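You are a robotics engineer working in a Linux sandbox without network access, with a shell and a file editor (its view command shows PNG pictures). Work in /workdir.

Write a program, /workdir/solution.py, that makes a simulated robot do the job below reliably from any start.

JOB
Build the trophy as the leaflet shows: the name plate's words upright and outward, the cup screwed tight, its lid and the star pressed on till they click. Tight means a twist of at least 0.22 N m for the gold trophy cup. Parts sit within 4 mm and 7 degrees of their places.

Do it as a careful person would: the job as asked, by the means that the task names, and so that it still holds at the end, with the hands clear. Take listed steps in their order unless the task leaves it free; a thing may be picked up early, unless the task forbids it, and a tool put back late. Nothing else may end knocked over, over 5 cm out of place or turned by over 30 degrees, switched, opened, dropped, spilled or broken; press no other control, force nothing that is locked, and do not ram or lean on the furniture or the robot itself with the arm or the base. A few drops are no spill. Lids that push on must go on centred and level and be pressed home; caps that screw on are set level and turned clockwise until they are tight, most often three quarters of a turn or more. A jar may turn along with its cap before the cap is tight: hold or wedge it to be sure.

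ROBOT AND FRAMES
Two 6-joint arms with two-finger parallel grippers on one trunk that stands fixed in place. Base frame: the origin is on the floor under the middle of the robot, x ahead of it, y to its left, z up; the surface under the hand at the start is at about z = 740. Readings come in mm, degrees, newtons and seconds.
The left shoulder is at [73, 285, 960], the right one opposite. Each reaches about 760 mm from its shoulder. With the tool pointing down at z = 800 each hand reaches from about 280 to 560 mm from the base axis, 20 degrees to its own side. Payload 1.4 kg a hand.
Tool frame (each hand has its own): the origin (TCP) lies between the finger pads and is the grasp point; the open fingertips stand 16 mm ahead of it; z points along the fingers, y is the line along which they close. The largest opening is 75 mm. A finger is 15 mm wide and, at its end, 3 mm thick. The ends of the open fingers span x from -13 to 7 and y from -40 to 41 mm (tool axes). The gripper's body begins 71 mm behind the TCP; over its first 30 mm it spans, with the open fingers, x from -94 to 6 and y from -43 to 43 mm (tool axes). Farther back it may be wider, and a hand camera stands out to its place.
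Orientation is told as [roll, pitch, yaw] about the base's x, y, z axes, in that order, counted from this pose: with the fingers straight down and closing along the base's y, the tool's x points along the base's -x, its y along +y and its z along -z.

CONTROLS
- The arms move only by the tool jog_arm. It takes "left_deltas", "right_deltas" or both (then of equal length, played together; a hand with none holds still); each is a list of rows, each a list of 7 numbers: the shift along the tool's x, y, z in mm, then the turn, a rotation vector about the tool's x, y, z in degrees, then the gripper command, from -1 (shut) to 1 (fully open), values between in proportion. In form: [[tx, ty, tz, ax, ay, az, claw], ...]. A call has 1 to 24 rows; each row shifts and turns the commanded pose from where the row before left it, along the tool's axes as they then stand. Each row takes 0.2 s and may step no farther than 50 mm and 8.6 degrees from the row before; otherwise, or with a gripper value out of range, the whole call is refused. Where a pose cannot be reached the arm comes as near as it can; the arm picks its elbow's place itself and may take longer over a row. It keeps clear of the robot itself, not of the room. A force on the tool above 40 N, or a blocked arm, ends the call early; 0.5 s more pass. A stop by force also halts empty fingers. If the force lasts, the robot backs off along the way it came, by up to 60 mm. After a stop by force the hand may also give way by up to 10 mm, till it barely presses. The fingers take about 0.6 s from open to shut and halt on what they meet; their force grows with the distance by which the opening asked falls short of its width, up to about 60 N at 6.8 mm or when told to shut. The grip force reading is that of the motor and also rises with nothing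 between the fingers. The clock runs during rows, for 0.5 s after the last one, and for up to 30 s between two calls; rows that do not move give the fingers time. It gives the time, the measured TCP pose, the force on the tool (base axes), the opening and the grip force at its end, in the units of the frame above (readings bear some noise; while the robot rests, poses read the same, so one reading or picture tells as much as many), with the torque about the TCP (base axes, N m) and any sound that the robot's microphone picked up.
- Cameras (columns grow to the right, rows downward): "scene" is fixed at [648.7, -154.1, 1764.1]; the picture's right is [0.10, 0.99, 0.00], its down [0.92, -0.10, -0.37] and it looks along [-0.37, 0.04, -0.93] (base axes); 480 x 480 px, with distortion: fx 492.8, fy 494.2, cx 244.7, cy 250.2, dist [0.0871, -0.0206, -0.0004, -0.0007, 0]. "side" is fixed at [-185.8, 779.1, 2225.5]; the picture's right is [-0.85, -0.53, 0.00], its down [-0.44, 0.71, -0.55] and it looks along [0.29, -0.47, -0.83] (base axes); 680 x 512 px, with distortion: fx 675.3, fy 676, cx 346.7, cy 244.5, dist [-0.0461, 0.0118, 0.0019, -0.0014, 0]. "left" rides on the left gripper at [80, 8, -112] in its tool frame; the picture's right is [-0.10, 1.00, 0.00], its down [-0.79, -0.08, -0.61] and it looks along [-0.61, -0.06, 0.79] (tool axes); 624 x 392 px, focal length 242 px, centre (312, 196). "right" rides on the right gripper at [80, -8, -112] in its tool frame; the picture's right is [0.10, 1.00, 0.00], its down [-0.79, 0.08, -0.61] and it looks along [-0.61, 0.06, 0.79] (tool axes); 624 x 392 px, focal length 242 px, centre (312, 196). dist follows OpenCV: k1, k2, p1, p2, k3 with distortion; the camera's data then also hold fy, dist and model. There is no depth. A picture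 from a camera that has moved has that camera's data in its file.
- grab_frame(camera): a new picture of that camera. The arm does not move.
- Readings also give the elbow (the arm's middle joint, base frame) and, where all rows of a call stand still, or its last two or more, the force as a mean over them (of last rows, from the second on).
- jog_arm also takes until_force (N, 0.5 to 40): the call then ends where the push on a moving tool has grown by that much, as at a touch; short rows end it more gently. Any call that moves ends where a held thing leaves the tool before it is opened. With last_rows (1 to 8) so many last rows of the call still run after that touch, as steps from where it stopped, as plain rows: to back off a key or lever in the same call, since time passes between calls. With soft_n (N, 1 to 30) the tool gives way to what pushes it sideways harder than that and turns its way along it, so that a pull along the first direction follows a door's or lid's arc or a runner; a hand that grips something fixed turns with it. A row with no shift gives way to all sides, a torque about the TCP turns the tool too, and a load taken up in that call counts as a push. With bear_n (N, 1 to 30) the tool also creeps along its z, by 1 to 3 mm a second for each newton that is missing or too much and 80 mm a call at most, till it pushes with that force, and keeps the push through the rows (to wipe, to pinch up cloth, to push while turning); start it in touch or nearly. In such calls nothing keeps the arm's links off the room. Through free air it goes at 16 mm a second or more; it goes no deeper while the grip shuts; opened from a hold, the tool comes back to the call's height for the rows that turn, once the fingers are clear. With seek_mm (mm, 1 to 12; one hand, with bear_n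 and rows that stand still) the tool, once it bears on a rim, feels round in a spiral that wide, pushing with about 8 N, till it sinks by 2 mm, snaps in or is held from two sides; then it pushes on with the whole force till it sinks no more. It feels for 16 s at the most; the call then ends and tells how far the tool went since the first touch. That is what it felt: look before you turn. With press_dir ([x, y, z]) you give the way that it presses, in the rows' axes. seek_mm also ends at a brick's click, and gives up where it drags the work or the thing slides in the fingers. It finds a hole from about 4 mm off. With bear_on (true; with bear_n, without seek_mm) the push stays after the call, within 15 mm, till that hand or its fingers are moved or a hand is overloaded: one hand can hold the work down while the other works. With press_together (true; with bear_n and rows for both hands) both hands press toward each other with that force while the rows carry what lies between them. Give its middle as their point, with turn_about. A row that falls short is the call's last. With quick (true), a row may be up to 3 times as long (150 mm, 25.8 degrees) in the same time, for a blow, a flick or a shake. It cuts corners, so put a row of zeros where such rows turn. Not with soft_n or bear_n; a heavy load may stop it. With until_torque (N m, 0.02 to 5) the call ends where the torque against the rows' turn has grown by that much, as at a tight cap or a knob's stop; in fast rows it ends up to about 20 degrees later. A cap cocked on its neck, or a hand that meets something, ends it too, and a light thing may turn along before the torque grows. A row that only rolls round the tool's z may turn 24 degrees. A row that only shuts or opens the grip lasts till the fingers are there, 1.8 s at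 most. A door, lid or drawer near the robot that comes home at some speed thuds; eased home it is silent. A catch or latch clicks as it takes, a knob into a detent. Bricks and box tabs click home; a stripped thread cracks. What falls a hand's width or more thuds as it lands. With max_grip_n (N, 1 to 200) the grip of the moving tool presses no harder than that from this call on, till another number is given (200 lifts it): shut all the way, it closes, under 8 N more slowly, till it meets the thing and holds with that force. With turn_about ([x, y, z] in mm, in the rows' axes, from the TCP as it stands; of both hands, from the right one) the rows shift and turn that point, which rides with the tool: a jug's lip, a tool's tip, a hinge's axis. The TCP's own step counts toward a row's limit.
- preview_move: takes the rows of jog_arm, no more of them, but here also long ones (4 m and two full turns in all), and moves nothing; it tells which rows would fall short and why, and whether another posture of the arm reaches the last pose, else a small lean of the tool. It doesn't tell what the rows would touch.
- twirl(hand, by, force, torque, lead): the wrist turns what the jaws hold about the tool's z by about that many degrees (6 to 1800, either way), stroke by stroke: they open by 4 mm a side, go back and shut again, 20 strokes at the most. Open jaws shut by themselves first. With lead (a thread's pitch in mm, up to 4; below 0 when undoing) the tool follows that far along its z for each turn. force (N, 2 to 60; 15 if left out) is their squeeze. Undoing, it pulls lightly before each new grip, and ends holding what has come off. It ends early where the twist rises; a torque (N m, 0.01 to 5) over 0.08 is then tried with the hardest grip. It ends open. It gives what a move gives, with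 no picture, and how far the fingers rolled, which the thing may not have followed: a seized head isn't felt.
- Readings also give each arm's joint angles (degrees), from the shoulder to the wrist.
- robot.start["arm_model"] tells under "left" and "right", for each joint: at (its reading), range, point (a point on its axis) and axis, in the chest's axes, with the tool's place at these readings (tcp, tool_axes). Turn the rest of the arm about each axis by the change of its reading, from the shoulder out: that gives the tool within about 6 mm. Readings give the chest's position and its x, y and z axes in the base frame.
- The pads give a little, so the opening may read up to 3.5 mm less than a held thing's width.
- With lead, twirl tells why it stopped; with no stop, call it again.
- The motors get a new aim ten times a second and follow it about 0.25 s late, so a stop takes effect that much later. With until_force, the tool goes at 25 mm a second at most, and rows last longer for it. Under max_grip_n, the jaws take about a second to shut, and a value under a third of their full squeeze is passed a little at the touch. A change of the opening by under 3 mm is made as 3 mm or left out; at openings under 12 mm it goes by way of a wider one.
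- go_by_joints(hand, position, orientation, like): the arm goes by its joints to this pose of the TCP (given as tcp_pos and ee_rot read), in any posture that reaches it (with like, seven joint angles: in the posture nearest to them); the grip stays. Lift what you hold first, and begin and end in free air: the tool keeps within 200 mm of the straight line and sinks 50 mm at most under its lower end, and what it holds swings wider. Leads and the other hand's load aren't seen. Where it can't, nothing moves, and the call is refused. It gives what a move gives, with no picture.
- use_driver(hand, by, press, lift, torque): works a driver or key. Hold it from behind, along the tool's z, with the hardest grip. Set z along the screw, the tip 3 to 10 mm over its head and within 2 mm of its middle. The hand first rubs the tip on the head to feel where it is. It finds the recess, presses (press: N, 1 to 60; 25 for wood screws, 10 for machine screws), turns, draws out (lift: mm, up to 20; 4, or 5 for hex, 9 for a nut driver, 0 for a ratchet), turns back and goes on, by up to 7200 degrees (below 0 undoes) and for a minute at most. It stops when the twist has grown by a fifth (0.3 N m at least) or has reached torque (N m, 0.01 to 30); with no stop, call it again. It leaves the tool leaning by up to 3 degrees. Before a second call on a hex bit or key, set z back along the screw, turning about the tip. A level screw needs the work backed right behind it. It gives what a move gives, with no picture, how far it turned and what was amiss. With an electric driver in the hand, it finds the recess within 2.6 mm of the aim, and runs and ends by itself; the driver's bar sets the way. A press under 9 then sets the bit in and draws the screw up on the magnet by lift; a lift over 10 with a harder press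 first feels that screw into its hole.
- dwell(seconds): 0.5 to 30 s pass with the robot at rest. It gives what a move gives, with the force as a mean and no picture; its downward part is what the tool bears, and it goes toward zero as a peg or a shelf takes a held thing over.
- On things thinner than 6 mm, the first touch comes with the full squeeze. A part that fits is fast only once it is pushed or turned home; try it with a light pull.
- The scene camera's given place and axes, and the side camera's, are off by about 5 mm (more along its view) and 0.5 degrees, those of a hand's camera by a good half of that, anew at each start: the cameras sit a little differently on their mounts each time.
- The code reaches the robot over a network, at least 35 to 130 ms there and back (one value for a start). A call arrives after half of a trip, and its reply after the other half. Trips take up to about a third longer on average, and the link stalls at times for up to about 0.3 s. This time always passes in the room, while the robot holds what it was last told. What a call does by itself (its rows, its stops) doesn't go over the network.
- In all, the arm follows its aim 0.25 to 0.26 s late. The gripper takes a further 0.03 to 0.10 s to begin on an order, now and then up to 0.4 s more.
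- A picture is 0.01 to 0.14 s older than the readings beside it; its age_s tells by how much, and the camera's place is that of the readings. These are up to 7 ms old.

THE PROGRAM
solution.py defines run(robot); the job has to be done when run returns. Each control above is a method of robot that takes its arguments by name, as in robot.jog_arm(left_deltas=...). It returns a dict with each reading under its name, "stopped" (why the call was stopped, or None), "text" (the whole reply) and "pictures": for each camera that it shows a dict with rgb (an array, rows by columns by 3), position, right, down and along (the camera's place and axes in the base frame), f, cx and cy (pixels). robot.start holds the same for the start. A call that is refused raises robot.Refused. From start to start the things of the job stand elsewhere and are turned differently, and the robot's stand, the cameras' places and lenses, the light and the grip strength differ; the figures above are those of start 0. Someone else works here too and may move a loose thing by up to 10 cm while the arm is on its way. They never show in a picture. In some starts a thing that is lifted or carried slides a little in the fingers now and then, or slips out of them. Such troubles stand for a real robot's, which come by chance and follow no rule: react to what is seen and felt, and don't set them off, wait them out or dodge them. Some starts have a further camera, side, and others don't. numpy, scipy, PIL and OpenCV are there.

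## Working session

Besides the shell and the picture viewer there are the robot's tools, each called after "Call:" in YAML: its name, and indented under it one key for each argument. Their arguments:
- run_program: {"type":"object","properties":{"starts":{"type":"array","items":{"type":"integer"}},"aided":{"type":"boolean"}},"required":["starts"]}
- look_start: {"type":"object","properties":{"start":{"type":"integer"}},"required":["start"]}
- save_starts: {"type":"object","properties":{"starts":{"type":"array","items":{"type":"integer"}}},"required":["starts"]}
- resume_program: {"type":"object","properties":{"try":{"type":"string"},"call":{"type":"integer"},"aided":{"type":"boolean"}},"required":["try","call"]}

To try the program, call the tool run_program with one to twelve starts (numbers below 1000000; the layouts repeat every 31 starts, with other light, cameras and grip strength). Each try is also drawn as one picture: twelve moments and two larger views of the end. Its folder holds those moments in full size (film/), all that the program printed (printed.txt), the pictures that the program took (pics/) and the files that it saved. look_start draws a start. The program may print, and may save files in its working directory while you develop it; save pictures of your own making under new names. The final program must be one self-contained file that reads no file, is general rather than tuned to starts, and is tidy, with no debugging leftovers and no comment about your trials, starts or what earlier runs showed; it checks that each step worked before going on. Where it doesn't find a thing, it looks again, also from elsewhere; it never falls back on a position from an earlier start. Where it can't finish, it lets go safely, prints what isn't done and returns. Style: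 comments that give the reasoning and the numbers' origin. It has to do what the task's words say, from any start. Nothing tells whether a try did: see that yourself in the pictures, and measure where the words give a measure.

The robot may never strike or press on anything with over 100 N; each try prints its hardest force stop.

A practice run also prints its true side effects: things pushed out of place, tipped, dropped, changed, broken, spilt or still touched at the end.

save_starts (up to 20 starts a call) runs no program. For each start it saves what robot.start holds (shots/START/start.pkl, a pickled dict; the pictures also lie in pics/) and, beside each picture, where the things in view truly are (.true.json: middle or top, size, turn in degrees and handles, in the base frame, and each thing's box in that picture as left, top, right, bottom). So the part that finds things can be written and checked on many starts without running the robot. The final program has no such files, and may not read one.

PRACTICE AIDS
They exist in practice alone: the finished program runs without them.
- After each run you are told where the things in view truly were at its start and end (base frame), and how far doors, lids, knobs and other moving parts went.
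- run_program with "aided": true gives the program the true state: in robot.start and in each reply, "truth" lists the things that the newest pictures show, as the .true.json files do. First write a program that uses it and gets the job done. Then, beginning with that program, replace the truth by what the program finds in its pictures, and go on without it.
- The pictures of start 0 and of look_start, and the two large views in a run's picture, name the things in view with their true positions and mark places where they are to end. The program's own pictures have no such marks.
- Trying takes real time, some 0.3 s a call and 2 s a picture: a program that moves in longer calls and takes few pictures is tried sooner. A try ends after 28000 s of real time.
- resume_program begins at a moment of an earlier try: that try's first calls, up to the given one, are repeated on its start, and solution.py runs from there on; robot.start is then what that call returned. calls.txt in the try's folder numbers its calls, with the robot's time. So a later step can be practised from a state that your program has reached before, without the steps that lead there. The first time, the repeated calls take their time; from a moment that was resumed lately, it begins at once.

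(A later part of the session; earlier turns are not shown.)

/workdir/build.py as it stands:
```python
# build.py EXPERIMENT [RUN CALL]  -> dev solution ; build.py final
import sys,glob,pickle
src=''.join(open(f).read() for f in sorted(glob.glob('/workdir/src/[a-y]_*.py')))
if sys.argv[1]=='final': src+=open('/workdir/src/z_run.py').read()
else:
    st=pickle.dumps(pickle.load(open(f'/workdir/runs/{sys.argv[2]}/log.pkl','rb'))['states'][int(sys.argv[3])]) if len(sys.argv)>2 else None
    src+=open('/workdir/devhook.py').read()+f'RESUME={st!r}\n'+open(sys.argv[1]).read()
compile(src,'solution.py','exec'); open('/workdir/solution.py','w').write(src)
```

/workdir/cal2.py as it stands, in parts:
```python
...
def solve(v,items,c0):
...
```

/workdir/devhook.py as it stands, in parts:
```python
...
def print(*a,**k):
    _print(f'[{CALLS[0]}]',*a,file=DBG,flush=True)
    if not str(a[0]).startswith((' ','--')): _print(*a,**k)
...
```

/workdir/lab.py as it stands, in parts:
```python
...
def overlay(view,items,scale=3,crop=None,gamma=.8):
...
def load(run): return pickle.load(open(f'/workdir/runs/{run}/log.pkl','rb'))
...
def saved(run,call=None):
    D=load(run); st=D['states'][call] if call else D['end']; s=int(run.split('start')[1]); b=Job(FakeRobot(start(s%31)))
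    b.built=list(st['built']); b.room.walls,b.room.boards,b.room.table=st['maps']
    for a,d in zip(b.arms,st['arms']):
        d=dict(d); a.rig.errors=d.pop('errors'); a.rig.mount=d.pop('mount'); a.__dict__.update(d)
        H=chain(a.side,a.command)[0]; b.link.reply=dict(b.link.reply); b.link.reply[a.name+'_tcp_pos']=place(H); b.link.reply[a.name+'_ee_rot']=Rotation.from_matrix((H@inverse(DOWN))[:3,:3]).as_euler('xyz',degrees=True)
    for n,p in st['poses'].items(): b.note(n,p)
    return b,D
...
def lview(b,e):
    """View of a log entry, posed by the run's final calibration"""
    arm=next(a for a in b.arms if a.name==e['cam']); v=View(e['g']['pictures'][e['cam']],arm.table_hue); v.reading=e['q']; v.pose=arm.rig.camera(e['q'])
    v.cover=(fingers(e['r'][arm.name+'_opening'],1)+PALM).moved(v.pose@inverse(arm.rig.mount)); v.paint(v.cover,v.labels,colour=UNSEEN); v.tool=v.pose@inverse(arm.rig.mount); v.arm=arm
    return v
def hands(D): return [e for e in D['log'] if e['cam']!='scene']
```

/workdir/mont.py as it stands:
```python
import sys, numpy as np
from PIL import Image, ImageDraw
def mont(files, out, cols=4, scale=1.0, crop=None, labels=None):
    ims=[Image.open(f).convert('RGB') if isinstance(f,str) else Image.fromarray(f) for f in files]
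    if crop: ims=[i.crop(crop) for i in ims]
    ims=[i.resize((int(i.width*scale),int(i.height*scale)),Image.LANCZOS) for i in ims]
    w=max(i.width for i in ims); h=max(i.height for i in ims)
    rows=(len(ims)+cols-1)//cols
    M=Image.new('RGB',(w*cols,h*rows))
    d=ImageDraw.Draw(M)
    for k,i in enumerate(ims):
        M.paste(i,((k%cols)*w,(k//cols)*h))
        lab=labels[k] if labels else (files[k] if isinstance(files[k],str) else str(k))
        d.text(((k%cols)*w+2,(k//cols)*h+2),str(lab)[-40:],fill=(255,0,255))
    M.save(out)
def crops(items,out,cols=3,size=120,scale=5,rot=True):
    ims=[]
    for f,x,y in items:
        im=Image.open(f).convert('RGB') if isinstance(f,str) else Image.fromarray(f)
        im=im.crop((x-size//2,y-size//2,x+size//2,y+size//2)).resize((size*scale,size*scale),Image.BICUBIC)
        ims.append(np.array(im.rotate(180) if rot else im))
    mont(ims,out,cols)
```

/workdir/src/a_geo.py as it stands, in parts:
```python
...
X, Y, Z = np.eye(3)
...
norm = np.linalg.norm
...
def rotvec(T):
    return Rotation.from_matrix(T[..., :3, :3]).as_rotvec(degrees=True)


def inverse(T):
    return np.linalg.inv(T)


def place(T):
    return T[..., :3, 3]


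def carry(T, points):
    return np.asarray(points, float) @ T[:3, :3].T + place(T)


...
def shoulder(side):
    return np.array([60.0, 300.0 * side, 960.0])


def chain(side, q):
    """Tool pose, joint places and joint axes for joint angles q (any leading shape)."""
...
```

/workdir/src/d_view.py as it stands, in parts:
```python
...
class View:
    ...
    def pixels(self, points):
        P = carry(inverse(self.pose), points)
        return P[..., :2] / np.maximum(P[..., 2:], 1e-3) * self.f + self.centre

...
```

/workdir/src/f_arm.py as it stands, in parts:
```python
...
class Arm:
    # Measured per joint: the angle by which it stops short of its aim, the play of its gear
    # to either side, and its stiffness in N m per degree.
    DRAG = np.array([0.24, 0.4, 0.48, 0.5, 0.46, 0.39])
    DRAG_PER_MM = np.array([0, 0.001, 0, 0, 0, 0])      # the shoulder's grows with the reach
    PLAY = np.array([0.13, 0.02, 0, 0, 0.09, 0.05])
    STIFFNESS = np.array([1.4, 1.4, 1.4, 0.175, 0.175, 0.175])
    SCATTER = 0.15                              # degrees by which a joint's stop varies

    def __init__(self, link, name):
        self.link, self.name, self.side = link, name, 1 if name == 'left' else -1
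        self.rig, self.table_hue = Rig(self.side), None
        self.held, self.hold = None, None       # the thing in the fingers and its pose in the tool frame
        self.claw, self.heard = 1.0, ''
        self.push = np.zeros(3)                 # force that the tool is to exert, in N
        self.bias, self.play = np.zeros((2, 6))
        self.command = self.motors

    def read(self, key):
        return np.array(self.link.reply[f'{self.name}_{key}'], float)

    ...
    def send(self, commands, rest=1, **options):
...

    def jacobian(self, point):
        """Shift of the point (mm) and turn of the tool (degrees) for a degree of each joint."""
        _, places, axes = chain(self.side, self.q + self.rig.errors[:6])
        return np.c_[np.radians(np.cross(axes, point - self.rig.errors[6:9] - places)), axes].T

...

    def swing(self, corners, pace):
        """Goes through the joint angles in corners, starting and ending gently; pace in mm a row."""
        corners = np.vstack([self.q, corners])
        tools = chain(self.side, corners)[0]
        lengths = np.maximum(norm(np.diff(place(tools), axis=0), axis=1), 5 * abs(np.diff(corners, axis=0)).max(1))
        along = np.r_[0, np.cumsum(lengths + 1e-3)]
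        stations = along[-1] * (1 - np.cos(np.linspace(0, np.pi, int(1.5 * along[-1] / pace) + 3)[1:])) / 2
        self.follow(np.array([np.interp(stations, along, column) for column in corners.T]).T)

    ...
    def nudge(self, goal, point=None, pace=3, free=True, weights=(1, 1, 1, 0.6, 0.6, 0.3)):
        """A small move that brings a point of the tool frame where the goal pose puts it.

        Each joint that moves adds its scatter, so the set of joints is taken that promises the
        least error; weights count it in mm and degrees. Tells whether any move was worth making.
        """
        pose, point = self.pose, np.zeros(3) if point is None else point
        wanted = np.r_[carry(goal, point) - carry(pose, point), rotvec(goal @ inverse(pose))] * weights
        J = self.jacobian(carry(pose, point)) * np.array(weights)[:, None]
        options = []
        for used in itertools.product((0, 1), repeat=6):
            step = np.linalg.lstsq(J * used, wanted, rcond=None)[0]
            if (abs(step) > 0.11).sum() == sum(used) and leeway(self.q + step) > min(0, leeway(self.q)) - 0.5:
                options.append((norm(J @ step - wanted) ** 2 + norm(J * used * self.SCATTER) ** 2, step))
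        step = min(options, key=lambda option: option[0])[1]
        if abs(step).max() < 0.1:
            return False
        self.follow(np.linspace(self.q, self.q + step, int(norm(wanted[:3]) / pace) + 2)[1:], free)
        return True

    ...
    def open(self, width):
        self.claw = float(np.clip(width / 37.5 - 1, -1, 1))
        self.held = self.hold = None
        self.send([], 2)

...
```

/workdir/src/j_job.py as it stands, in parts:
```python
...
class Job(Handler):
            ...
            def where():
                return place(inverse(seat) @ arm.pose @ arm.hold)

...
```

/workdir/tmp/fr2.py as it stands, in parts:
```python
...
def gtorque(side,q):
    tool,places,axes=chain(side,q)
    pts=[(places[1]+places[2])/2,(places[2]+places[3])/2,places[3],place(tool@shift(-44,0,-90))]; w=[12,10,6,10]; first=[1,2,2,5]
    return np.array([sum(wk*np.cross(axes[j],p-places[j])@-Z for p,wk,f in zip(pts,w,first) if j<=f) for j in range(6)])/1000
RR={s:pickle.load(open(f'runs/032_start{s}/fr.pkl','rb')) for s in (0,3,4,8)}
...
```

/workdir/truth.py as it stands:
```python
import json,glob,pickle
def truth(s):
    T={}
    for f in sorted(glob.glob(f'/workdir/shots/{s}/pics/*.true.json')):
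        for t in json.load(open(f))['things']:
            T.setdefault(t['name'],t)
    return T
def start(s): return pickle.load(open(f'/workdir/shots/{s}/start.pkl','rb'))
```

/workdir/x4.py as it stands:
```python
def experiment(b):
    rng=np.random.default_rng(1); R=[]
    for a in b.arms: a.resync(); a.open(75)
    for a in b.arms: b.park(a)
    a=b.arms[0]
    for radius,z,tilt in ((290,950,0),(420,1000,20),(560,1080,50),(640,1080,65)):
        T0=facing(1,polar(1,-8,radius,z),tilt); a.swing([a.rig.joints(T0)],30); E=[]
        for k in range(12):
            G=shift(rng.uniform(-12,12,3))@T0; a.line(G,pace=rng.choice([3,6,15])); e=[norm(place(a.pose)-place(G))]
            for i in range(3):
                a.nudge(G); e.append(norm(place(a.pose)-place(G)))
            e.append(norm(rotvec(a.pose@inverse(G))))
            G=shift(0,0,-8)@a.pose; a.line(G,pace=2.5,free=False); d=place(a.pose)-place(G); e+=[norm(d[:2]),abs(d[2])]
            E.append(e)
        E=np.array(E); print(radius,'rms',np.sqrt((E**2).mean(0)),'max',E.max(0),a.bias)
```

```bash
cd /workdir; export OMP_NUM_THREADS=1 OPENBLAS_NUM_THREADS=1; cat > tmp/mv.py <<'E'
exec(open('/workdir/lab.py').read())
D=load(sys.argv[1]); c0=None
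for m in D['moves']:
    if int(sys.argv[2])<=m['call']<=int(sys.argv[3]): print(m['call'],m['who'][:5],int(m['free']),len(m['path']),'q',m['q'][1:4].round(),'d',(m['path'][-1]-m['q0']).round(1),'e',(m['q']-m['path'][-1]).round(1),'lag',(m['cmd']-m['motors'])[1:4].round(1),m['err'].round(1))
E
python tmp/mv.py 034_start8 108 150
```

```text
108 nudge 1 4 q [34. 46. 49.] d [ 0.   0.   1.7 -0.5  0.   0. ] e [0.  0.1 0.  0.  0.  0. ] lag [-0.6  0.8 -0.5] [ 0.2  0.  -1.3]
109 nudge 1 1 q [34. 45. 49.] d [ 0.   0.  -0.2  0.   0.   0. ] e [ 0.   0.1 -0.7  0.3  0.   0. ] lag [-0.6  0.5 -0.2] [ 0.4 -0.1  3. ]
110 line 0 4 q [34. 49. 47.] d [ 0.  -1.2  3.8 -2.7  0.  -0. ] e [-0.   0.7 -0.7  0.7 -0.   0. ] lag [-2.1  1.6 -1.1] [ 0.5 -0.1 -3.4]
111 line 1 2 q [30. 57. 42.] d [-0.1 -3.8  8.4 -5.3  0.2  0.4] e [ 0.   0.3 -0.1  0.6  0.1  0. ] lag [-1.7  1.  -1. ] [-1.1  0.2 -3.5]
112 nudge 1 2 q [30. 56. 42.] d [ 0.   0.  -0.5  0.   0.   0. ] e [ 0.  -0.1  0.1  0.1  0.   0. ] lag [-0.4 -0.2 -0.1] [-0.8  0.1 -0. ]
113 nudge 1 1 q [30. 56. 42.] d [ 0.   0.   0.  -0.2  0.   0. ] e [0.  0.  0.1 0.1 0.  0. ] lag [-0.5  0.2 -0.6] [-0.4  0.1 -0.8]
114 nudge 1 1 q [30. 56. 42.] d [ 0.   0.   0.  -0.2  0.   0. ] e [ 0.   0.  -0.   0.2  0.   0. ] lag [-0.5  0.3 -0.7] [-0.6  0.1 -0.4]
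115 line 0 4 q [30. 59. 40.] d [ 0.  -0.6  2.9 -2.2  0.  -0. ] e [ 0.   0.2 -0.2  0.3 -0.   0. ] lag [-1.7  1.  -0.8] [-0.1  0.  -1.6]
116 line 1 9 q [34. 46. 48.] d [  0.7   4.1 -12.1   7.3   0.5   0.5] e [-0.2  0.5 -0.7  0.4 -0.1 -0.1] lag [-0.1  0.5  0.1] [ 1.1  1.2 -1.4]
117 nudge 1 1 q [34. 45. 49.] d [ 0.   0.  -0.4  0.5 -0.4  0. ] e [ 0.  -0.  -0.8  0.6 -0.3  0. ] lag [-0.5  0.7 -0.1] [-0.8 -0.6  4. ]
118 nudge 1 2 q [34. 46. 48.] d [ 0.   0.   0.8 -0.6  0.  -0.6] e [ 0.   0.1  0.3 -0.3  0.   0.2] lag [-0.7  0.6 -0.3] [ 0.6 -0.3 -2.3]
119 nudge 1 1 q [34. 46. 49.] d [ 0.   0.  -0.5  0.4  0.  -0.3] e [ 0.  -0.1 -0.   0.3  0.  -0.1] lag [-0.5 -0.1  0.2] [-1.   0.2 -0.2]
120 line 0 4 q [34. 49. 47.] d [ 0.  -1.1  3.8 -2.7  0.   0. ] e [-0.   0.3 -0.4  0.4 -0.  -0. ] lag [-1.9  1.3 -1. ] [ 0.  -0.  -1.1]
121 line 1 6 q [33. 48. 48.] d [-1.7 -0.8 -0.5  0.4 -0.6 -0.3] e [ 0.1  0.1 -1.   0.6 -0.  -0.1] lag [-1.7  0.9 -0.3] [-0.3 -0.8  3.8]
122 nudge 1 2 q [33. 49. 47.] d [ 0.   0.   0.7 -0.4  0.  -0.7] e [ 0.   0.   0.4 -0.4  0.  -0. ] lag [-0.5  0.6 -0.3] [ 0.6 -0.1 -1.5]
123 nudge 1 1 q [33. 48. 48.] d [ 0.   0.  -0.4  0.4  0.   0. ] e [ 0.   0.  -0.1  0.2  0.   0. ] lag [-0.6  0.1  0.2] [-0.4  0.1  0.2]
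124 line 0 4 q [32. 53. 45.] d [ 0.  -1.   3.6 -2.6 -0.   0. ] e [-0.  -0.1  0.7 -0.3  0.  -0. ] lag [-1.3  0.2 -0.3] [-0.5  0.1 -2.5]
125 line 1 4 q [38. 39. 51.] d [ -0.    6.4 -13.8   7.    0.1   0.8] e [ 0.   0.1  0.3 -0.3 -0.  -0.2] lag [ 0.3 -0.3  0.7] [ 0.9 -0.1 -1.9]
126 nudge 1 1 q [38. 38. 52.] d [ 0.   0.  -0.5  0.5  0.   0. ] e [ 0.  -0.1 -0.2  0.3  0.   0. ] lag [-0.5  0.1  0.1] [-0.8  0.1  1. ]
127 nudge 1 1 q [38. 38. 52.] d [ 0.   0.   0.3 -0.4  0.   0. ] e [ 0.   0.1 -0.6  0.5  0.   0. ] lag [-0.7  1.5 -1.2] [-0.7  0.1  1.7]
128 nudge 1 1 q [38. 38. 52.] d [ 0.   0.   0.4 -0.4  0.   0. ] e [ 0.  -0.1 -0.2  0.2  0.   0. ] lag [-0.5  1.2 -0.8] [-0.5  0.1  1.6]
129 line 0 4 q [36. 44. 49.] d [ 0.  -1.6  4.7 -3.1 -0.   0. ] e [-0.  -0.4  0.8 -0.4  0.  -0. ] lag [-1.2  0.1 -0.2] [-0.6  0.1 -0.8]
130 line 1 1 q [32. 53. 44.] d [ 0.5 -4.9  9.8 -4.9  0.4  0.5] e [ 0.2  0.1 -0.2  0.3  0.3 -0.1] lag [-1.7  1.1 -1. ] [-0.6 -0.5 -0.9]
131 nudge 1 1 q [31. 54. 44.] d [ 0.   0.   0.  -0.2  0.  -0.5] e [ 0.  -0.   0.1  0.1  0.   0.1] lag [-0.6  0.3 -0.8] [-0.7  0.  -1. ]
132 nudge 1 1 q [31. 54. 44.] d [ 0.   0.   0.  -0.3  0.  -0.2] e [ 0.  -0.   0.1  0.1  0.   0.2] lag [-0.6  0.3 -0.8] [-0.6 -0.  -0.8]
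133 nudge 1 1 q [31. 53. 44.] d [ 0.   0.  -0.2  0.   0.   0. ] e [ 0.  -0.1 -0.6  0.3  0.   0. ] lag [-0.5  0.6 -0.5] [ 0.2 -0.   4.1]
134 line 0 4 q [31. 56. 42.] d [ 0.  -0.8  3.1 -2.4  0.   0. ] e [-0.   0.1  0.1  0.  -0.  -0. ] lag [-1.7  0.9 -0.7] [-0.   0.  -1.6]
135 line 1 1 q [31. 56. 43.] d [ 0.7 -0.  -0.8  1.   0.4  1. ] e [-0.3 -0.2  0.3  0.2 -0.2 -0. ] lag [-0.4 -0.3  0.1] [-1.1  2.3 -0.9]
136 nudge 1 1 q [31. 56. 42.] d [ 0.   0.   0.  -0.4 -0.8 -0.4] e [ 0.   0.  -0.  -0.3  0.2  0. ] lag [-0.7  0.5 -0.5] [1.3 0.5 1.1]
137 nudge 1 1 q [30. 56. 42.] d [0.  0.  0.  0.3 0.  0.6] e [ 0.  -0.1  0.5 -0.  -0.1 -0.1] lag [-0.5 -0.   0.3] [-1.  -0.  -2.7]
138 nudge 1 1 q [30. 56. 42.] d [ 0.   0.  -0.4  0.   0.   0. ] e [ 0.  -0.   0.2 -0.1  0.   0. ] lag [-0.6 -0.3 -0.2] [-0.2  0.  -0.7]
139 line 0 4 q [30. 58. 40.] d [ 0.  -0.7  2.9 -2.2 -0.  -0. ] e [ 0.   0.4 -0.5  0.4  0.   0. ] lag [-1.9  1.4 -1.2] [ 0.3 -0.  -1.1]
140 line 1 2 q [31. 50. 46.] d [-1.2  1.8 -8.5  6.5 -0.3 -1.1] e [ 0.  -0.6  0.6 -0.9 -0.3 -0.1] lag [ 1.  -0.7  1.1] [ 0.3 -1.   3.8]
141 nudge 1 2 q [32. 52. 46.] d [ 0.   0.   0.5  0.   0.  -0.8] e [ 0.   0.4  1.  -0.1  0.   0. ] lag [-0.9 -0.1 -0. ] [-0.7  0.1 -9.9]
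142 nudge 1 4 q [31. 51. 47.] d [ 0.   0.  -1.7  0.6  0.   0. ] e [ 0.  -0.2  0.3  0.1 -0.   0. ] lag [-0.5 -0.6  0.3] [-1.2  0.1 -0.6]
143 nudge 1 1 q [32. 51. 46.] d [ 0.   0.   0.  -0.3  0.4  0.9] e [ 0.   0.2  0.1 -0.5  0.1 -0.1] lag [-0.9  0.1 -0.2] [ 1.9  0.2 -1.1]
144 line 0 4 q [31. 54. 44.] d [-0.  -0.9  3.4 -2.5 -0.  -0. ] e [ 0.   0.2 -0.5  0.6  0.   0. ] lag [-1.8  1.2 -1.2] [-0.5  0.1  0.3]
145 line 1 4 q [33. 49. 47.] d [ 1.   2.2 -5.6  3.6  0.6  0.7] e [-0.  -0.4  0.8 -0.7 -0.  -0.1] lag [ 0.7 -1.1  1.1] [-0.1  0.   0.1]
146 line 0 4 q [32. 52. 44.] d [-0.  -1.   3.5 -2.5  0.  -0. ] e [ 0.   0.1 -0.2  0.2  0.   0.1] lag [-1.7  0.8 -0.7] [-0.2 -0.  -0.4]
147 line 1 1 q [34. 46. 49.] d [-0.5  2.4 -7.1  4.8 -0.4 -0.3] e [ 0.1 -0.4  0.7 -0.6  0.1 -0. ] lag [ 0.7 -1.   1. ] [-0.1 -0.6  0.4]
148 nudge 1 1 q [34. 46. 49.] d [ 0.   0.   0.   0.   0.  -0.5] e [ 0.   0.2 -0.1 -0.1  0.   0.1] lag [-0.8  0.2  0.1] [ 0.9 -0.2 -0.9]
149 nudge 1 1 q [34. 46. 48.] d [ 0.   0.   0.   0.   0.  -0.2] e [ 0.  -0.   0.2 -0.1  0.   0.1] lag [-0.6 -0.1  0.1] [-0.1 -0.1 -0.6]
150 nudge 1 1 q [34. 46. 49.] d [ 0.   0.  -0.3  0.4  0.   0. ] e [ 0.  -0.1  0.2 -0.   0.   0. ] lag [-0.5 -0.5  0.5] [-0.4  0.1  0.1]
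```

```bash
cd /workdir; export OMP_NUM_THREADS=1 OPENBLAS_NUM_THREADS=1; cat > tmp/t1.py <<'E'
__name__='x'; exec(open('/workdir/tmp/fr2.py').read())
def Jac(q):
    T,places,axes=chain(1,q); return np.c_[np.radians(np.cross(axes,np.array([300,0,950.])-places)),axes].T
for s,R in RR.items():
  for mode in ('joint','cart','both','both+g'):
    A=[];y=[];tag=[]
    for r in R:
        d=r['m1']-r['m0']; dc=r['c1']-r['c0']; Ji=np.linalg.inv(Jac(r['m1'])); tq=gtorque(1,r['m1'])
        for j in range(6):
            if abs(d[j])>.5 and abs(dc[j])>.8 and d[j]*dc[j]>0:
                w=np.sign(d[j]); e=np.eye(6)[j]
                A.append(np.r_[e*w,(j==1)*w*(tq[1]-8)/10,e*(mode!='cart'),Ji[j]*(mode!='joint'),(mode=='both+g')*tq[j]/Arm.STIFFNESS[j]]); y.append(r['c1'][j]-r['m1'][j]); tag.append((j,r['radius']))
    A=np.array(A);y=np.array(y);tag=np.array(tag); W=np.where((tag[:,1]>600)&(tag[:,0]>0)&(tag[:,0]<4),.4,1)
    x=np.linalg.solve((A.T*W**2)@A+np.diag(np.r_[[.01]*7,[.5]*6,[.005]*3,[.2]*3,1]),(A.T*W**2)@y); e=y-A@x
    print(s,mode,'band',x[:7],'b',x[7:13],'D',x[13:19],'g %.3f'%x[19]); print('     ',' | '.join(' '.join('%.2f'%np.sqrt((e[(tag[:,0]==j)&(tag[:,1]==rad)]**2).mean()) for j in range(6)) for rad in (240,420,560,660)))
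E
python tmp/t1.py
```

```text
0 joint band [0.27 0.73 0.36 0.49 0.58 0.33 0.76] b [-0.01 -0.11 -0.19  0.16  0.05  0.  ] D [0. 0. 0. 0. 0. 0.] g 0.000
      0.15 0.15 0.23 0.19 0.11 0.12 | 0.09 0.24 0.34 0.33 0.17 0.14 | 0.12 0.27 0.46 0.37 0.18 0.08 | 0.09 0.48 0.32 0.34 0.16 0.16
0 cart band [0.27 0.73 0.35 0.49 0.58 0.33 0.77] b [0. 0. 0. 0. 0. 0.] D [ 0.02  0.16  0.91  0.02 -0.11  0.04] g 0.000
      0.16 0.14 0.26 0.19 0.11 0.12 | 0.10 0.24 0.38 0.34 0.16 0.14 | 0.12 0.28 0.46 0.36 0.18 0.08 | 0.09 0.47 0.30 0.33 0.17 0.15
0 both band [0.27 0.73 0.36 0.49 0.58 0.33 0.73] b [-0.03  0.05 -0.49  0.55  0.04  0.02] D [ 0.74 -0.09 -0.76 -0.01 -0.24 -0.02] g 0.000
      0.15 0.19 0.23 0.19 0.11 0.12 | 0.09 0.23 0.34 0.33 0.17 0.14 | 0.12 0.26 0.38 0.37 0.18 0.08 | 0.09 0.49 0.36 0.36 0.17 0.15
0 both+g band [0.27 0.73 0.36 0.49 0.58 0.33 0.74] b [-0.03  0.02 -0.59  0.5   0.04  0.01] D [ 0.66 -0.08 -0.65 -0.01 -0.26 -0.01] g 0.015
      0.16 0.18 0.24 0.18 0.11 0.12 | 0.09 0.23 0.33 0.33 0.17 0.14 | 0.12 0.26 0.37 0.37 0.18 0.08 | 0.09 0.48 0.38 0.34 0.17 0.15
3 joint band [0.21 0.79 0.41 0.59 0.46 0.5  0.69] b [-0.05 -0.05 -0.1   0.03  0.02 -0.05] D [0. 0. 0. 0. 0. 0.] g 0.000
      0.08 0.10 0.20 0.15 0.11 0.17 | 0.10 0.15 0.24 0.17 0.20 0.15 | 0.08 0.23 0.35 0.44 0.20 0.11 | 0.09 0.42 0.76 0.43 0.10 0.16
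3 cart band [0.21 0.79 0.4  0.59 0.46 0.5  0.69] b [0. 0. 0. 0. 0. 0.] D [-0.07  0.41  0.3   0.02 -0.01  0.03] g 0.000
      0.08 0.10 0.24 0.15 0.11 0.18 | 0.10 0.15 0.25 0.18 0.19 0.15 | 0.08 0.23 0.36 0.44 0.22 0.11 | 0.09 0.40 0.66 0.43 0.11 0.15
3 both band [0.21 0.79 0.41 0.59 0.46 0.5  0.67] b [ 0.01 -0.1  -0.23 -0.03  0.1  -0.1 ] D [-0.7  -0.05 -0.07 -0.07  0.27  0.06] g 0.000
      0.08 0.10 0.20 0.15 0.10 0.17 | 0.10 0.16 0.24 0.17 0.19 0.15 | 0.08 0.23 0.36 0.44 0.20 0.12 | 0.09 0.32 0.53 0.44 0.10 0.14
3 both+g band [0.21 0.79 0.41 0.59 0.46 0.5  0.67] b [ 0.02 -0.12 -0.28 -0.06  0.1  -0.1 ] D [-0.74 -0.04 -0.   -0.08  0.25  0.06] g 0.008
      0.08 0.10 0.20 0.15 0.10 0.17 | 0.10 0.16 0.24 0.17 0.19 0.15 | 0.08 0.23 0.36 0.44 0.20 0.12 | 0.09 0.33 0.51 0.44 0.10 0.14
4 joint band [0.2  0.84 0.28 0.47 0.47 0.39 0.79] b [-0.01  0.02 -0.41  0.26  0.03  0.08] D [0. 0. 0. 0. 0. 0.] g 0.000
      0.14 0.17 0.29 0.18 0.11 0.14 | 0.09 0.21 0.29 0.24 0.12 0.11 | 0.08 0.23 0.53 0.38 0.15 0.11 | 0.10 0.48 1.03 0.72 0.10 0.17
4 cart band [0.2  0.86 0.27 0.47 0.47 0.39 0.84] b [0. 0. 0. 0. 0. 0.] D [ 0.39 -0.28  1.46 -0.04 -0.06  0.06] g 0.000
      0.14 0.18 0.26 0.17 0.13 0.14 | 0.10 0.21 0.28 0.24 0.13 0.11 | 0.08 0.25 0.51 0.37 0.15 0.12 | 0.10 0.51 1.13 0.75 0.10 0.19
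4 both band [0.2  0.85 0.28 0.47 0.47 0.39 0.83] b [ 0.01 -0.1  -0.17  0.06  0.1   0.04] D [-0.08 -0.27  0.81 -0.08  0.1   0.01] g 0.000
      0.14 0.17 0.27 0.17 0.11 0.13 | 0.09 0.21 0.29 0.24 0.13 0.11 | 0.08 0.24 0.51 0.37 0.15 0.10 | 0.10 0.48 1.09 0.73 0.09 0.17
4 both+g band [0.2  0.85 0.28 0.47 0.47 0.39 0.83] b [ 0.01 -0.1  -0.18  0.05  0.1   0.04] D [-0.09 -0.27  0.82 -0.08  0.09  0.01] g 0.001
      0.14 0.17 0.27 0.17 0.11 0.13 | 0.09 0.21 0.29 0.24 0.13 0.11 | 0.08 0.24 0.51 0.37 0.15 0.10 | 0.10 0.48 1.08 0.73 0.09 0.17
8 joint band [0.26 0.86 0.28 0.47 0.52 0.42 0.88] b [ 0.   -0.29  0.31 -0.18  0.11  0.05] D [0. 0. 0. 0. 0. 0.] g 0.000
      0.13 0.21 0.37 0.23 0.11 0.13 | 0.11 0.22 0.16 0.31 0.18 0.15 | 0.09 0.28 0.42 0.33 0.11 0.15 | 0.14 0.62 1.37 0.70 0.29 0.08
8 cart band [0.26 0.86 0.29 0.47 0.53 0.43 0.87] b [0. 0. 0. 0. 0. 0.] D [-0.58  0.01 -0.16  0.02 -0.02  0.09] g 0.000
      0.14 0.17 0.33 0.15 0.10 0.16 | 0.11 0.21 0.16 0.30 0.16 0.15 | 0.09 0.23 0.35 0.31 0.13 0.16 | 0.15 0.42 0.98 0.61 0.31 0.09
8 both band [0.26 0.86 0.32 0.47 0.53 0.42 0.86] b [ 0.04  0.09 -0.49  0.27  0.19 -0.05] D [-0.82 -0.43 -0.48 -0.14 -0.    0.06] g 0.000
      0.14 0.13 0.22 0.14 0.10 0.12 | 0.11 0.22 0.15 0.30 0.16 0.16 | 0.08 0.19 0.37 0.28 0.11 0.15 | 0.15 0.33 0.90 0.61 0.27 0.09
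8 both+g band [0.26 0.86 0.32 0.47 0.52 0.42 0.86] b [ 0.03  0.13 -0.39  0.33  0.19 -0.05] D [-0.74 -0.45 -0.63 -0.14  0.03  0.06] g -0.016
      0.14 0.12 0.22 0.14 0.10 0.12 | 0.11 0.22 0.15 0.30 0.16 0.16 | 0.08 0.18 0.37 0.27 0.11 0.15 | 0.15 0.33 0.90 0.63 0.27 0.10
```

```bash
cd /workdir; export OMP_NUM_THREADS=1 OPENBLAS_NUM_THREADS=1; cat > tmp/t1.py <<'E'
__name__='x'; exec(open('/workdir/tmp/fr2.py').read())
def FJ(q):
    T,places,axes=chain(1,q); return T,np.concatenate([np.cross(axes,place(T)[:,None]-places)/1000,axes],-1).transpose(0,2,1)
G=[[r for r in R if r['radius']==rad] for R in RR.values() for rad in (240,420,560,660)]
C0=np.array([[r['c0'] for r in g] for g in G]);C1=np.array([[r['c1'] for r in g] for g in G]);M0=np.array([[r['m0'] for r in g] for g in G]);M1=np.array([[r['m1'] for r in g] for g in G])
N=np.array([r['n'] for r in G[0]]); NN=np.array([[r['n'] for r in g] for g in G]); assert (NN[::4]==NN[0]).all()
def sim(lam,w,tp,tr_,its,sub,idx):
    aim=C0[idx,0].copy(); out=[]; W=np.array([1,1,1,w,w,w])
    for k in range(45):
        n=NN[idx[0],k]*sub; extra=(G[idx[0]][k]['rest'])*sub
        for i in list(range(1,n+1))+[n]*extra:
            Tc=chain(1,C0[idx,k]+(C1[idx,k]-C0[idx,k])*i/n)[0]
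            for it in range(its):
                T,J=FJ(aim); e=np.c_[(place(Tc)-place(T))/1000,np.radians(rotvec(Tc@inverse(T)))]
                go=(norm(e[:,:3],axis=1)>tp/1000)|(norm(e[:,3:],axis=1)>np.radians(tr_))
                if not go.any(): break
                J=J*W[:,None]; aim=aim+go[:,None]*np.degrees((J.transpose(0,2,1)@np.linalg.solve(J@J.transpose(0,2,1)+lam**2*np.eye(6),(e*W)[...,None]))[...,0])
        out.append(aim)
    return np.array(out).transpose(1,0,2)
def score(A,idx):
    res=[]
    for j in (1,2,3):
        es=[]
        for a,i in zip(A,idx):
            d=M1[i,:,j]-M0[i,:,j]; m=abs(d)>.5; lag=(a[:,j]-M1[i,:,j])[m]; X=np.c_[np.sign(d[m]),np.ones(m.sum())]; 
            band=[0,.95,.47,.48][j]; e=lag-band*X[:,0]; es+=list(e-e.mean())
        res.append(np.std(es))
    return np.array(res)
if 1:
  idx=[2,6,10,14]; print('exact',score(C1[idx],idx))
  for lam in (.03,.06,.12):
    for w in (.15,.4,1):
        for tp,tr_,its in ((0,0,1),(1,.6,20),(2,1,20),(.5,.3,20)):
            print(lam,w,tp,tr_,its,score(sim(lam,w,tp,tr_,its,1,idx),idx),flush=True)
E
time python tmp/t1.py
```

```text
exact [0.27 0.54 0.44]
0.03 0.15 0 0 1 [0.31 0.67 0.49]
0.03 0.15 1 0.6 20 [0.32 0.75 0.54]
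0.03 0.15 2 1 20 [0.32 0.75 0.55]
0.03 0.15 0.5 0.3 20 [0.32 0.67 0.49]
0.03 0.4 0 0 1 [0.29 0.57 0.44]
0.03 0.4 1 0.6 20 [0.29 0.59 0.45]
0.03 0.4 2 1 20 [0.29 0.6  0.45]
0.03 0.4 0.5 0.3 20 [0.28 0.56 0.44]
0.03 1 0 0 1 [0.28 0.56 0.44]
0.03 1 1 0.6 20 [0.28 0.58 0.44]
0.03 1 2 1 20 [0.29 0.58 0.45]
0.03 1 0.5 0.3 20 [0.28 0.56 0.44]
0.06 0.15 0 0 1 [0.45 1.12 0.77]
0.06 0.15 1 0.6 20 [0.45 1.14 0.81]
0.06 0.15 2 1 20 [0.5  1.24 0.87]
0.06 0.15 0.5 0.3 20 [0.39 0.89 0.64]
0.06 0.4 0 0 1 [0.33 0.75 0.5 ]
0.06 0.4 1 0.6 20 [0.33 0.73 0.49]
0.06 0.4 2 1 20 [0.36 0.86 0.55]
0.06 0.4 0.5 0.3 20 [0.29 0.62 0.46]
0.06 1 0 0 1 [0.31 0.69 0.47]
0.06 1 1 0.6 20 [0.31 0.67 0.46]
0.06 1 2 1 20 [0.33 0.77 0.5 ]
0.06 1 0.5 0.3 20 [0.28 0.59 0.44]
0.12 0.15 0 0 1 [0.69 1.55 1.04]
0.12 0.15 1 0.6 20 [0.54 1.34 0.96]
0.12 0.15 2 1 20 [0.64 1.5  1.04]
0.12 0.15 0.5 0.3 20 [0.42 1.01 0.73]
0.12 0.4 0 0 1 [0.54 1.29 0.75]
0.12 0.4 1 0.6 20 [0.38 0.88 0.57]
0.12 0.4 2 1 20 [0.48 1.16 0.71]
0.12 0.4 0.5 0.3 20 [0.31 0.69 0.49]
0.12 1 0 0 1 [0.49 1.18 0.63]
0.12 1 1 0.6 20 [0.34 0.77 0.5 ]
0.12 1 2 1 20 [0.44 1.02 0.59]
0.12 1 0.5 0.3 20 [0.3  0.64 0.45]
real	0m5.392s
user	0m5.275s
sys	0m0.060s
```

```bash
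cd /workdir; export OMP_NUM_THREADS=1 OPENBLAS_NUM_THREADS=1; python - <<'E'
s=open('tmp/t1.py').read(); s=s[:s.index('if 1:')]
exec(s)
def simA(lam,w,its,idx):
    m=M1[idx].reshape(-1,6); Tc=chain(1,C1[idx].reshape(-1,6))[0]; aim=m.copy(); W=np.array([1,1,1,w,w,w])
    for it in range(its):
        T,J=FJ(aim); e=np.c_[(place(Tc)-place(T))/1000,np.radians(rotvec(Tc@inverse(T)))]; J=J*W[:,None]
        aim=aim+np.degrees((J.transpose(0,2,1)@np.linalg.solve(J@J.transpose(0,2,1)+lam**2*np.eye(6),(e*W)[...,None]))[...,0])
    return aim.reshape(len(idx),45,6)
for idx in ([1,5,9,13],[2,6,10,14],[3,7,11,15]):
  print('exact',score(C1[idx],idx))
  for lam in (.03,.06,.1):
    print(lam,[(w,score(simA(lam,w,1,idx),idx)) for w in (.1,.3,1)])
  # regress j3 residual on features
  X=[];y=[]
  for i in idx:
    d=M1[i]-M0[i]; m=abs(d[:,2])>.5; lag=C1[i]-M1[i]; e=lag[:,2]-.47*np.sign(d[:,2]); F=np.c_[np.sign(d[:,2]),(C1[i]-C0[i])[:,1:4],(C0[i]-M0[i])[:,1:4],C1[i][:,1:4]][m]
    X.append(F-F.mean(0)); y.append(e[m]-e[m].mean())
  X=np.vstack(X);y=np.concatenate(y); c=np.linalg.lstsq(X,y,rcond=None)[0]; print('coef',c,y.std(),(y-X@c).std(),len(y))
E
```

```text
exact [0.26 0.3  0.28]
0.03 [(0.1, array([0.28, 0.28, 0.22])), (0.3, array([0.26, 0.28, 0.26])), (1, array([0.26, 0.29, 0.27]))]
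0.06 [(0.1, array([0.33, 0.29, 0.23])), (0.3, array([0.29, 0.28, 0.23])), (1, array([0.28, 0.28, 0.24]))]
0.1 [(0.1, array([0.37, 0.32, 0.25])), (0.3, array([0.33, 0.3 , 0.21])), (1, array([0.32, 0.29, 0.22]))]
coef [-0.35  0.02  0.13  0.    0.    0.1  -0.04 -0.01 -0.05  0.01] 0.29705757746932 0.23169415136406735 69
exact [0.27 0.54 0.44]Traceback (most recent call last):
  File "<stdin>", line 12, in <module>
  File "<stdin>", line 4, in simA
  File "/workdir/src/a_geo.py", line 117, in chain
    T = T @ shift(offset) @ turn(axis, degrees)
            ~~~~~^^^^^^^^
  File "/workdir/src/a_geo.py", line 25, in shift
    T[..., :3, 3] = offset
    ~^^^^^^^^^^^^
ValueError: could not broadcast input array from shape (69,10) into shape (69,3)
```

```bash
cd /workdir; python - <<'E'
s=open('src/f_arm.py').read()
a=s.index('    def jacobian(self'); b=s.index('    def swing(self')
s=s[:a]+'''    def jacobian(self, q, point=(0, 0, 0)):
        """Shift of a point of the tool frame (mm) and turn of the tool (degrees) for a degree of each joint."""
        tool, places, axes = chain(self.side, q + self.rig.errors[:6])
        return np.c_[np.radians(np.cross(axes, carry(tool, point) - places)), axes].T

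    def follow(self, path, free=True, rest=1):
        """Leads the joints through these angles, each aimed past its goal by its drag.

        In free air, part of what is left of the error goes into the tool's bias for the next moves.
        """
        start = last = self.q
        J, way, commands = self.jacobian(path[-1]), np.zeros(6), []
        # A force is made by aiming each joint off by its share of the torque, so the tool stays put.
        trim = np.degrees(J[:3].T) / 1000 @ self.push / self.STIFFNESS
        trim += np.linalg.solve(J.T @ J + 0.1 * np.eye(6), J.T @ self.bias)
        for q in path:
            moves = abs(q - last) > 0.1
            way, last = np.where(moves, np.sign(q - last), way), np.where(moves, q, last)
            reach = norm((place(chain(self.side, q)[0]) - shoulder(self.side))[:2])
            aim = last + (self.DRAG + self.DRAG_PER_MM * reach + self.PLAY) * way
            commands.append(np.where(way, aim, self.motors) + trim)
        self.send(commands, rest)
        if free:
            self.bias += 0.25 * J @ (np.clip(last - self.q, -0.8, 0.8) * (abs(self.q - start) > 0.2))

'''+s[b:]
s=s.replace("J = self.jacobian(carry(pose, point)) * np.array(weights)[:, None]\n","J = self.jacobian(self.q, point) * np.array(weights)[:, None]\n        # Elbow and wrist stop less surely as the arm straightens.\n        scatter = self.SCATTER * (1 + np.array([0, 0, 1, 1, 0, 0]) * (max(80 - self.q[2], 0) / 30) ** 2)\n")
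s=s.replace("norm(J * used * self.SCATTER)","norm(J * used * scatter)")
s=s.replace("SCATTER = 0.15                              # degrees by which a joint's stop varies","SCATTER = np.array([0.12, 0.2, 0.2, 0.17, 0.14, 0.14])     # degrees by which its stop varies")
open('src/f_arm.py','w').write(s)
E
python build.py x4.py
```

```text
(no output)
```

Call:
run_program:
  starts: [4,8]

```text
start 4: the program ran to its end; ended at 248 s after 180 calls; force stops 0; side effects: none; picture: runs/035_start4/film.png
truly, at the start (base frame, mm): trophy base middle [280.0, -112.0, 824.0], turned -68.0 degrees; silver name plate middle [452.0, 154.0, 763.0], turned -88.0 degrees; white marble drum middle [384.0, 172.0, 749.0], turned 93.0 degrees; gold column dish middle [462.0, -328.0, 746.0], turned -117.0 degrees; blue column middle [265.0, 433.0, 775.0], turned 2.0 degrees; silver column top middle [451.0, -88.0, 748.0], turned 149.0 degrees; gold cup stem middle [216.0, 178.0, 754.0], turned -50.0 degrees; gold trophy cup middle [401.0, -167.0, 769.0], turned -88.0 degrees; gold cup lid middle [330.0, 5.0, 755.0], turned 27.0 degrees; red star middle [468.0, 3.0, 746.0], turned 60.0 degrees; parts stand middle [454.0, 129.0, 747.0], turned -88.0 degrees; leaflet middle [646.0, -21.0, 873.0], turned -88.0 degrees
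truly, at the end (base frame, mm): trophy base middle [280.0, -112.0, 824.0], turned -68.0 degrees; silver name plate middle [452.0, 154.0, 763.0], turned -88.0 degrees; white marble drum middle [384.0, 172.0, 749.0], turned 93.0 degrees; gold column dish middle [462.0, -328.0, 746.0], turned -117.0 degrees; blue column middle [265.0, 433.0, 775.0], turned 2.0 degrees; silver column top middle [451.0, -88.0, 748.0], turned 149.0 degrees; gold cup stem middle [216.0, 178.0, 754.0], turned -50.0 degrees; gold trophy cup middle [401.0, -167.0, 769.0], turned -88.0 degrees; gold cup lid middle [330.0, 5.0, 755.0], turned 27.0 degrees; red star middle [468.0, 3.0, 746.0], turned 60.0 degrees; leaflet middle [646.0, -21.0, 873.0], turned -88.0 degrees; parts stand middle [454.0, 129.0, 747.0], turned -88.0 degrees
290 rms [1.32 0.88 0.72 0.68 0.64 0.45 0.94] max [2.3  1.23 0.95 0.9  1.26 0.95 1.8 ] [ 0.39 -0.19  1.09 -0.08 -0.17 -0.04]
420 rms [1.04 1.25 0.89 0.85 0.52 0.35 1.55] max [1.96 2.57 1.28 1.28 1.01 0.71 4.31] [ 0.19 -0.03  1.23 -0.05 -0.32 -0.02]
560 rms [2.72 2.6  1.43 1.52 0.59 0.67 1.01] max [5.   5.01 2.47 2.93 0.98 1.17 2.74] [-0.62 -0.16  3.03 -0.05 -0.19  0.06]
640 rms [3.09 1.94 1.86 2.64 0.54 0.68 1.43] max [5.81 3.14 2.81 6.6  0.94 1.14 2.38] [-0.36 -0.6   3.02 -0.06  0.04 -0.06]

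start 8: the program ran to its end; ended at 275 s after 200 calls; force stops 0; side effects: none; picture: runs/035_start8/film.png
truly, at the start (base frame, mm): trophy base middle [316.0, -122.0, 824.0], turned 13.0 degrees; silver name plate middle [580.0, 2.0, 763.0], turned -71.0 degrees; white marble drum middle [336.0, 79.0, 749.0], turned 4.0 degrees; gold column dish middle [489.0, -349.0, 746.0], turned -119.0 degrees; blue column middle [456.0, 321.0, 775.0], turned 109.0 degrees; silver column top middle [361.0, -422.0, 748.0], turned -136.0 degrees; gold cup stem middle [448.0, -67.0, 754.0], turned 97.0 degrees; gold trophy cup middle [464.0, -247.0, 769.0], turned 40.0 degrees; gold cup lid middle [614.0, -383.0, 755.0], turned -8.0 degrees; red star middle [567.0, -265.0, 746.0], turned -158.0 degrees; parts stand middle [589.0, -21.0, 747.0], turned -71.0 degrees
truly, at the end (base frame, mm): trophy base middle [316.0, -122.0, 824.0], turned 13.0 degrees; silver name plate middle [580.0, 2.0, 763.0], turned -71.0 degrees; white marble drum middle [336.0, 79.0, 749.0], turned 4.0 degrees; gold column dish middle [489.0, -349.0, 746.0], turned -119.0 degrees; blue column middle [456.0, 321.0, 775.0], turned 109.0 degrees; silver column top middle [361.0, -422.0, 748.0], turned -136.0 degrees; gold cup stem middle [448.0, -67.0, 754.0], turned 97.0 degrees; gold trophy cup middle [464.0, -247.0, 769.0], turned 40.0 degrees; gold cup lid middle [614.0, -383.0, 755.0], turned -8.0 degrees; red star middle [567.0, -265.0, 746.0], turned -158.0 degrees; stock carton middle [810.0, 420.0, 785.0], turned -97.0 degrees; parts stand middle [589.0, -21.0, 747.0], turned -71.0 degrees; leaflet middle [788.0, -131.0, 873.0], turned -88.0 degrees
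290 rms [1.16 0.94 0.95 0.72 0.61 0.47 1.21] max [1.64 1.51 1.63 1.25 1.22 1.27 1.98] [ 0.76 -0.28  1.05 -0.05 -0.16  0.  ]
420 rms [1.28 1.29 1.34 1.44 0.74 0.53 0.75] max [1.81 2.49 1.97 2.16 1.21 0.99 1.3 ] [ 0.48 -0.24  1.77 -0.06 -0.23  0.05]
560 rms [2.28 2.34 1.72 1.41 0.61 0.4  2.09] max [3.13 4.08 3.17 2.17 1.26 0.62 3.21] [-1.47 -0.21  1.7   0.03 -0.33  0.11]
640 rms [3.08 3.18 2.41 3.23 0.64 0.5  1.39] max [ 6.44  8.64  5.62 10.11  1.19  1.09  3.36] [-1.48 -0.66  2.39 -0.09 -1.11  0.06]
```

```bash
cd /workdir; export OMP_NUM_THREADS=1 OPENBLAS_NUM_THREADS=1; sed -i 's/self.bias, self.play = np.zeros((2, 6))/self.bias, self.play = np.array([0, 0, 1.0, 0, 0, 0]), np.zeros(6)/' src/f_arm.py; grep -v "call [0-9]* \[" runs/031_start8/dbg.txt | tail -32 | cut -c1-220; cat > tmp/t1.py <<'E'
exec(open('/workdir/lab.py').read())
b,D=saved('031_start8'); es=hands(D)[-7:]; print([e['call'] for e in es]); ims=[]
for e in es[1:5]:
    v=lview(b,e); c=v.pixels(carry(e['poses']['base'],[0,-46,25])); ims.append(overlay(v,[],4,(c[0],c[1],95)))
cv2.imwrite('tmp/m.png',np.vstack([np.hstack(ims[:2]),np.hstack(ims[2:])])[...,::-1])
E
python tmp/t1.py
```

```text
[119]     down [ 0.46 -0.17 18.34] [-0.1  3.7  0.9]
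[120]   truth plate [290.0, -117.0, 782.0] y-149 t1 | base [311.0, -155.0, 824.0] y-150 t0
[124]     hold plate 0.83 0.47 [ 0.36 -0.09 -0.55] [-0.06 -0.06 -0.  ] 61.4
[124]     sight base 0.68 0.75 [-0.79 -0.31  1.42] [-0.08  0.12  0.1 ]
[126]     before [-0.89 -4.49 22.94]
[127]     leant [-1.43 -0.48 21.59] [-0.9  0.1  0.6]
[128]     down [-1.5  -0.02 18.35] [-1.6  2.3  4.2]
[129]   truth plate [290.0, -117.0, 782.0] y-149 t3 | base [311.0, -155.0, 824.0] y-150 t0
[133]     hold plate 0.81 0.57 [ 0.58  0.14 -0.37] [-0.26  0.16  0.3 ] 61.4
[133]     sight base 0.75 0.79 [0.64 0.16 1.78] [-0.04  0.14  0.  ]
[134]     before [ 2.04 -4.73 23.27]
[135]     leant [ 2.85  4.03 25.2 ] [-1.1  1.   0.7]
[136]     down [ 3.93 11.99 24.1 ] [-0.3  2.2  1.8]
[137]   truth plate [293.0, -130.0, 789.0] y-149 t3 | base [311.0, -155.0, 824.0] y-150 t0
[141]     hold plate 0.77 0.59 [ 0.2   0.06 -0.53] [-0.11  0.17 -0.08] 61.4
[141]     sight base 0.74 0.78 [-0.22 -0.31  1.66] [-0.03  0.15 -0.11]
[144]     before [-1.92 -1.42 25.62]
[145]     leant [-2.33  2.72 25.45] [-1.4  0.9  0.3]
[146]     down [-1.24  7.86 24.21] [-0.7  2.2  2.4]
[147]   truth plate [296.0, -124.0, 789.0] y-149 t4 | base [311.0, -155.0, 824.0] y-150 t0
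[151]  Traceback (most recent call last):
  File "solution.py", line 1634, in run
    experiment(b)
    ~~~~~~~~~~^^^
  File "solution.py", line 1645, in experiment
    b.insert_plate(); mark('plate')
    ~~~~~~~~~~~~~~^^
  File "solution.py", line 1497, in insert_plate
    raise Trouble('the plate does not go into its holder')
<run_path>.Trouble: the plate does not go into its holder

[151] experiment>insert_plate Trouble('the plate does not go into its holder')
[92, 96, 106, 114, 124, 133, 141]
```

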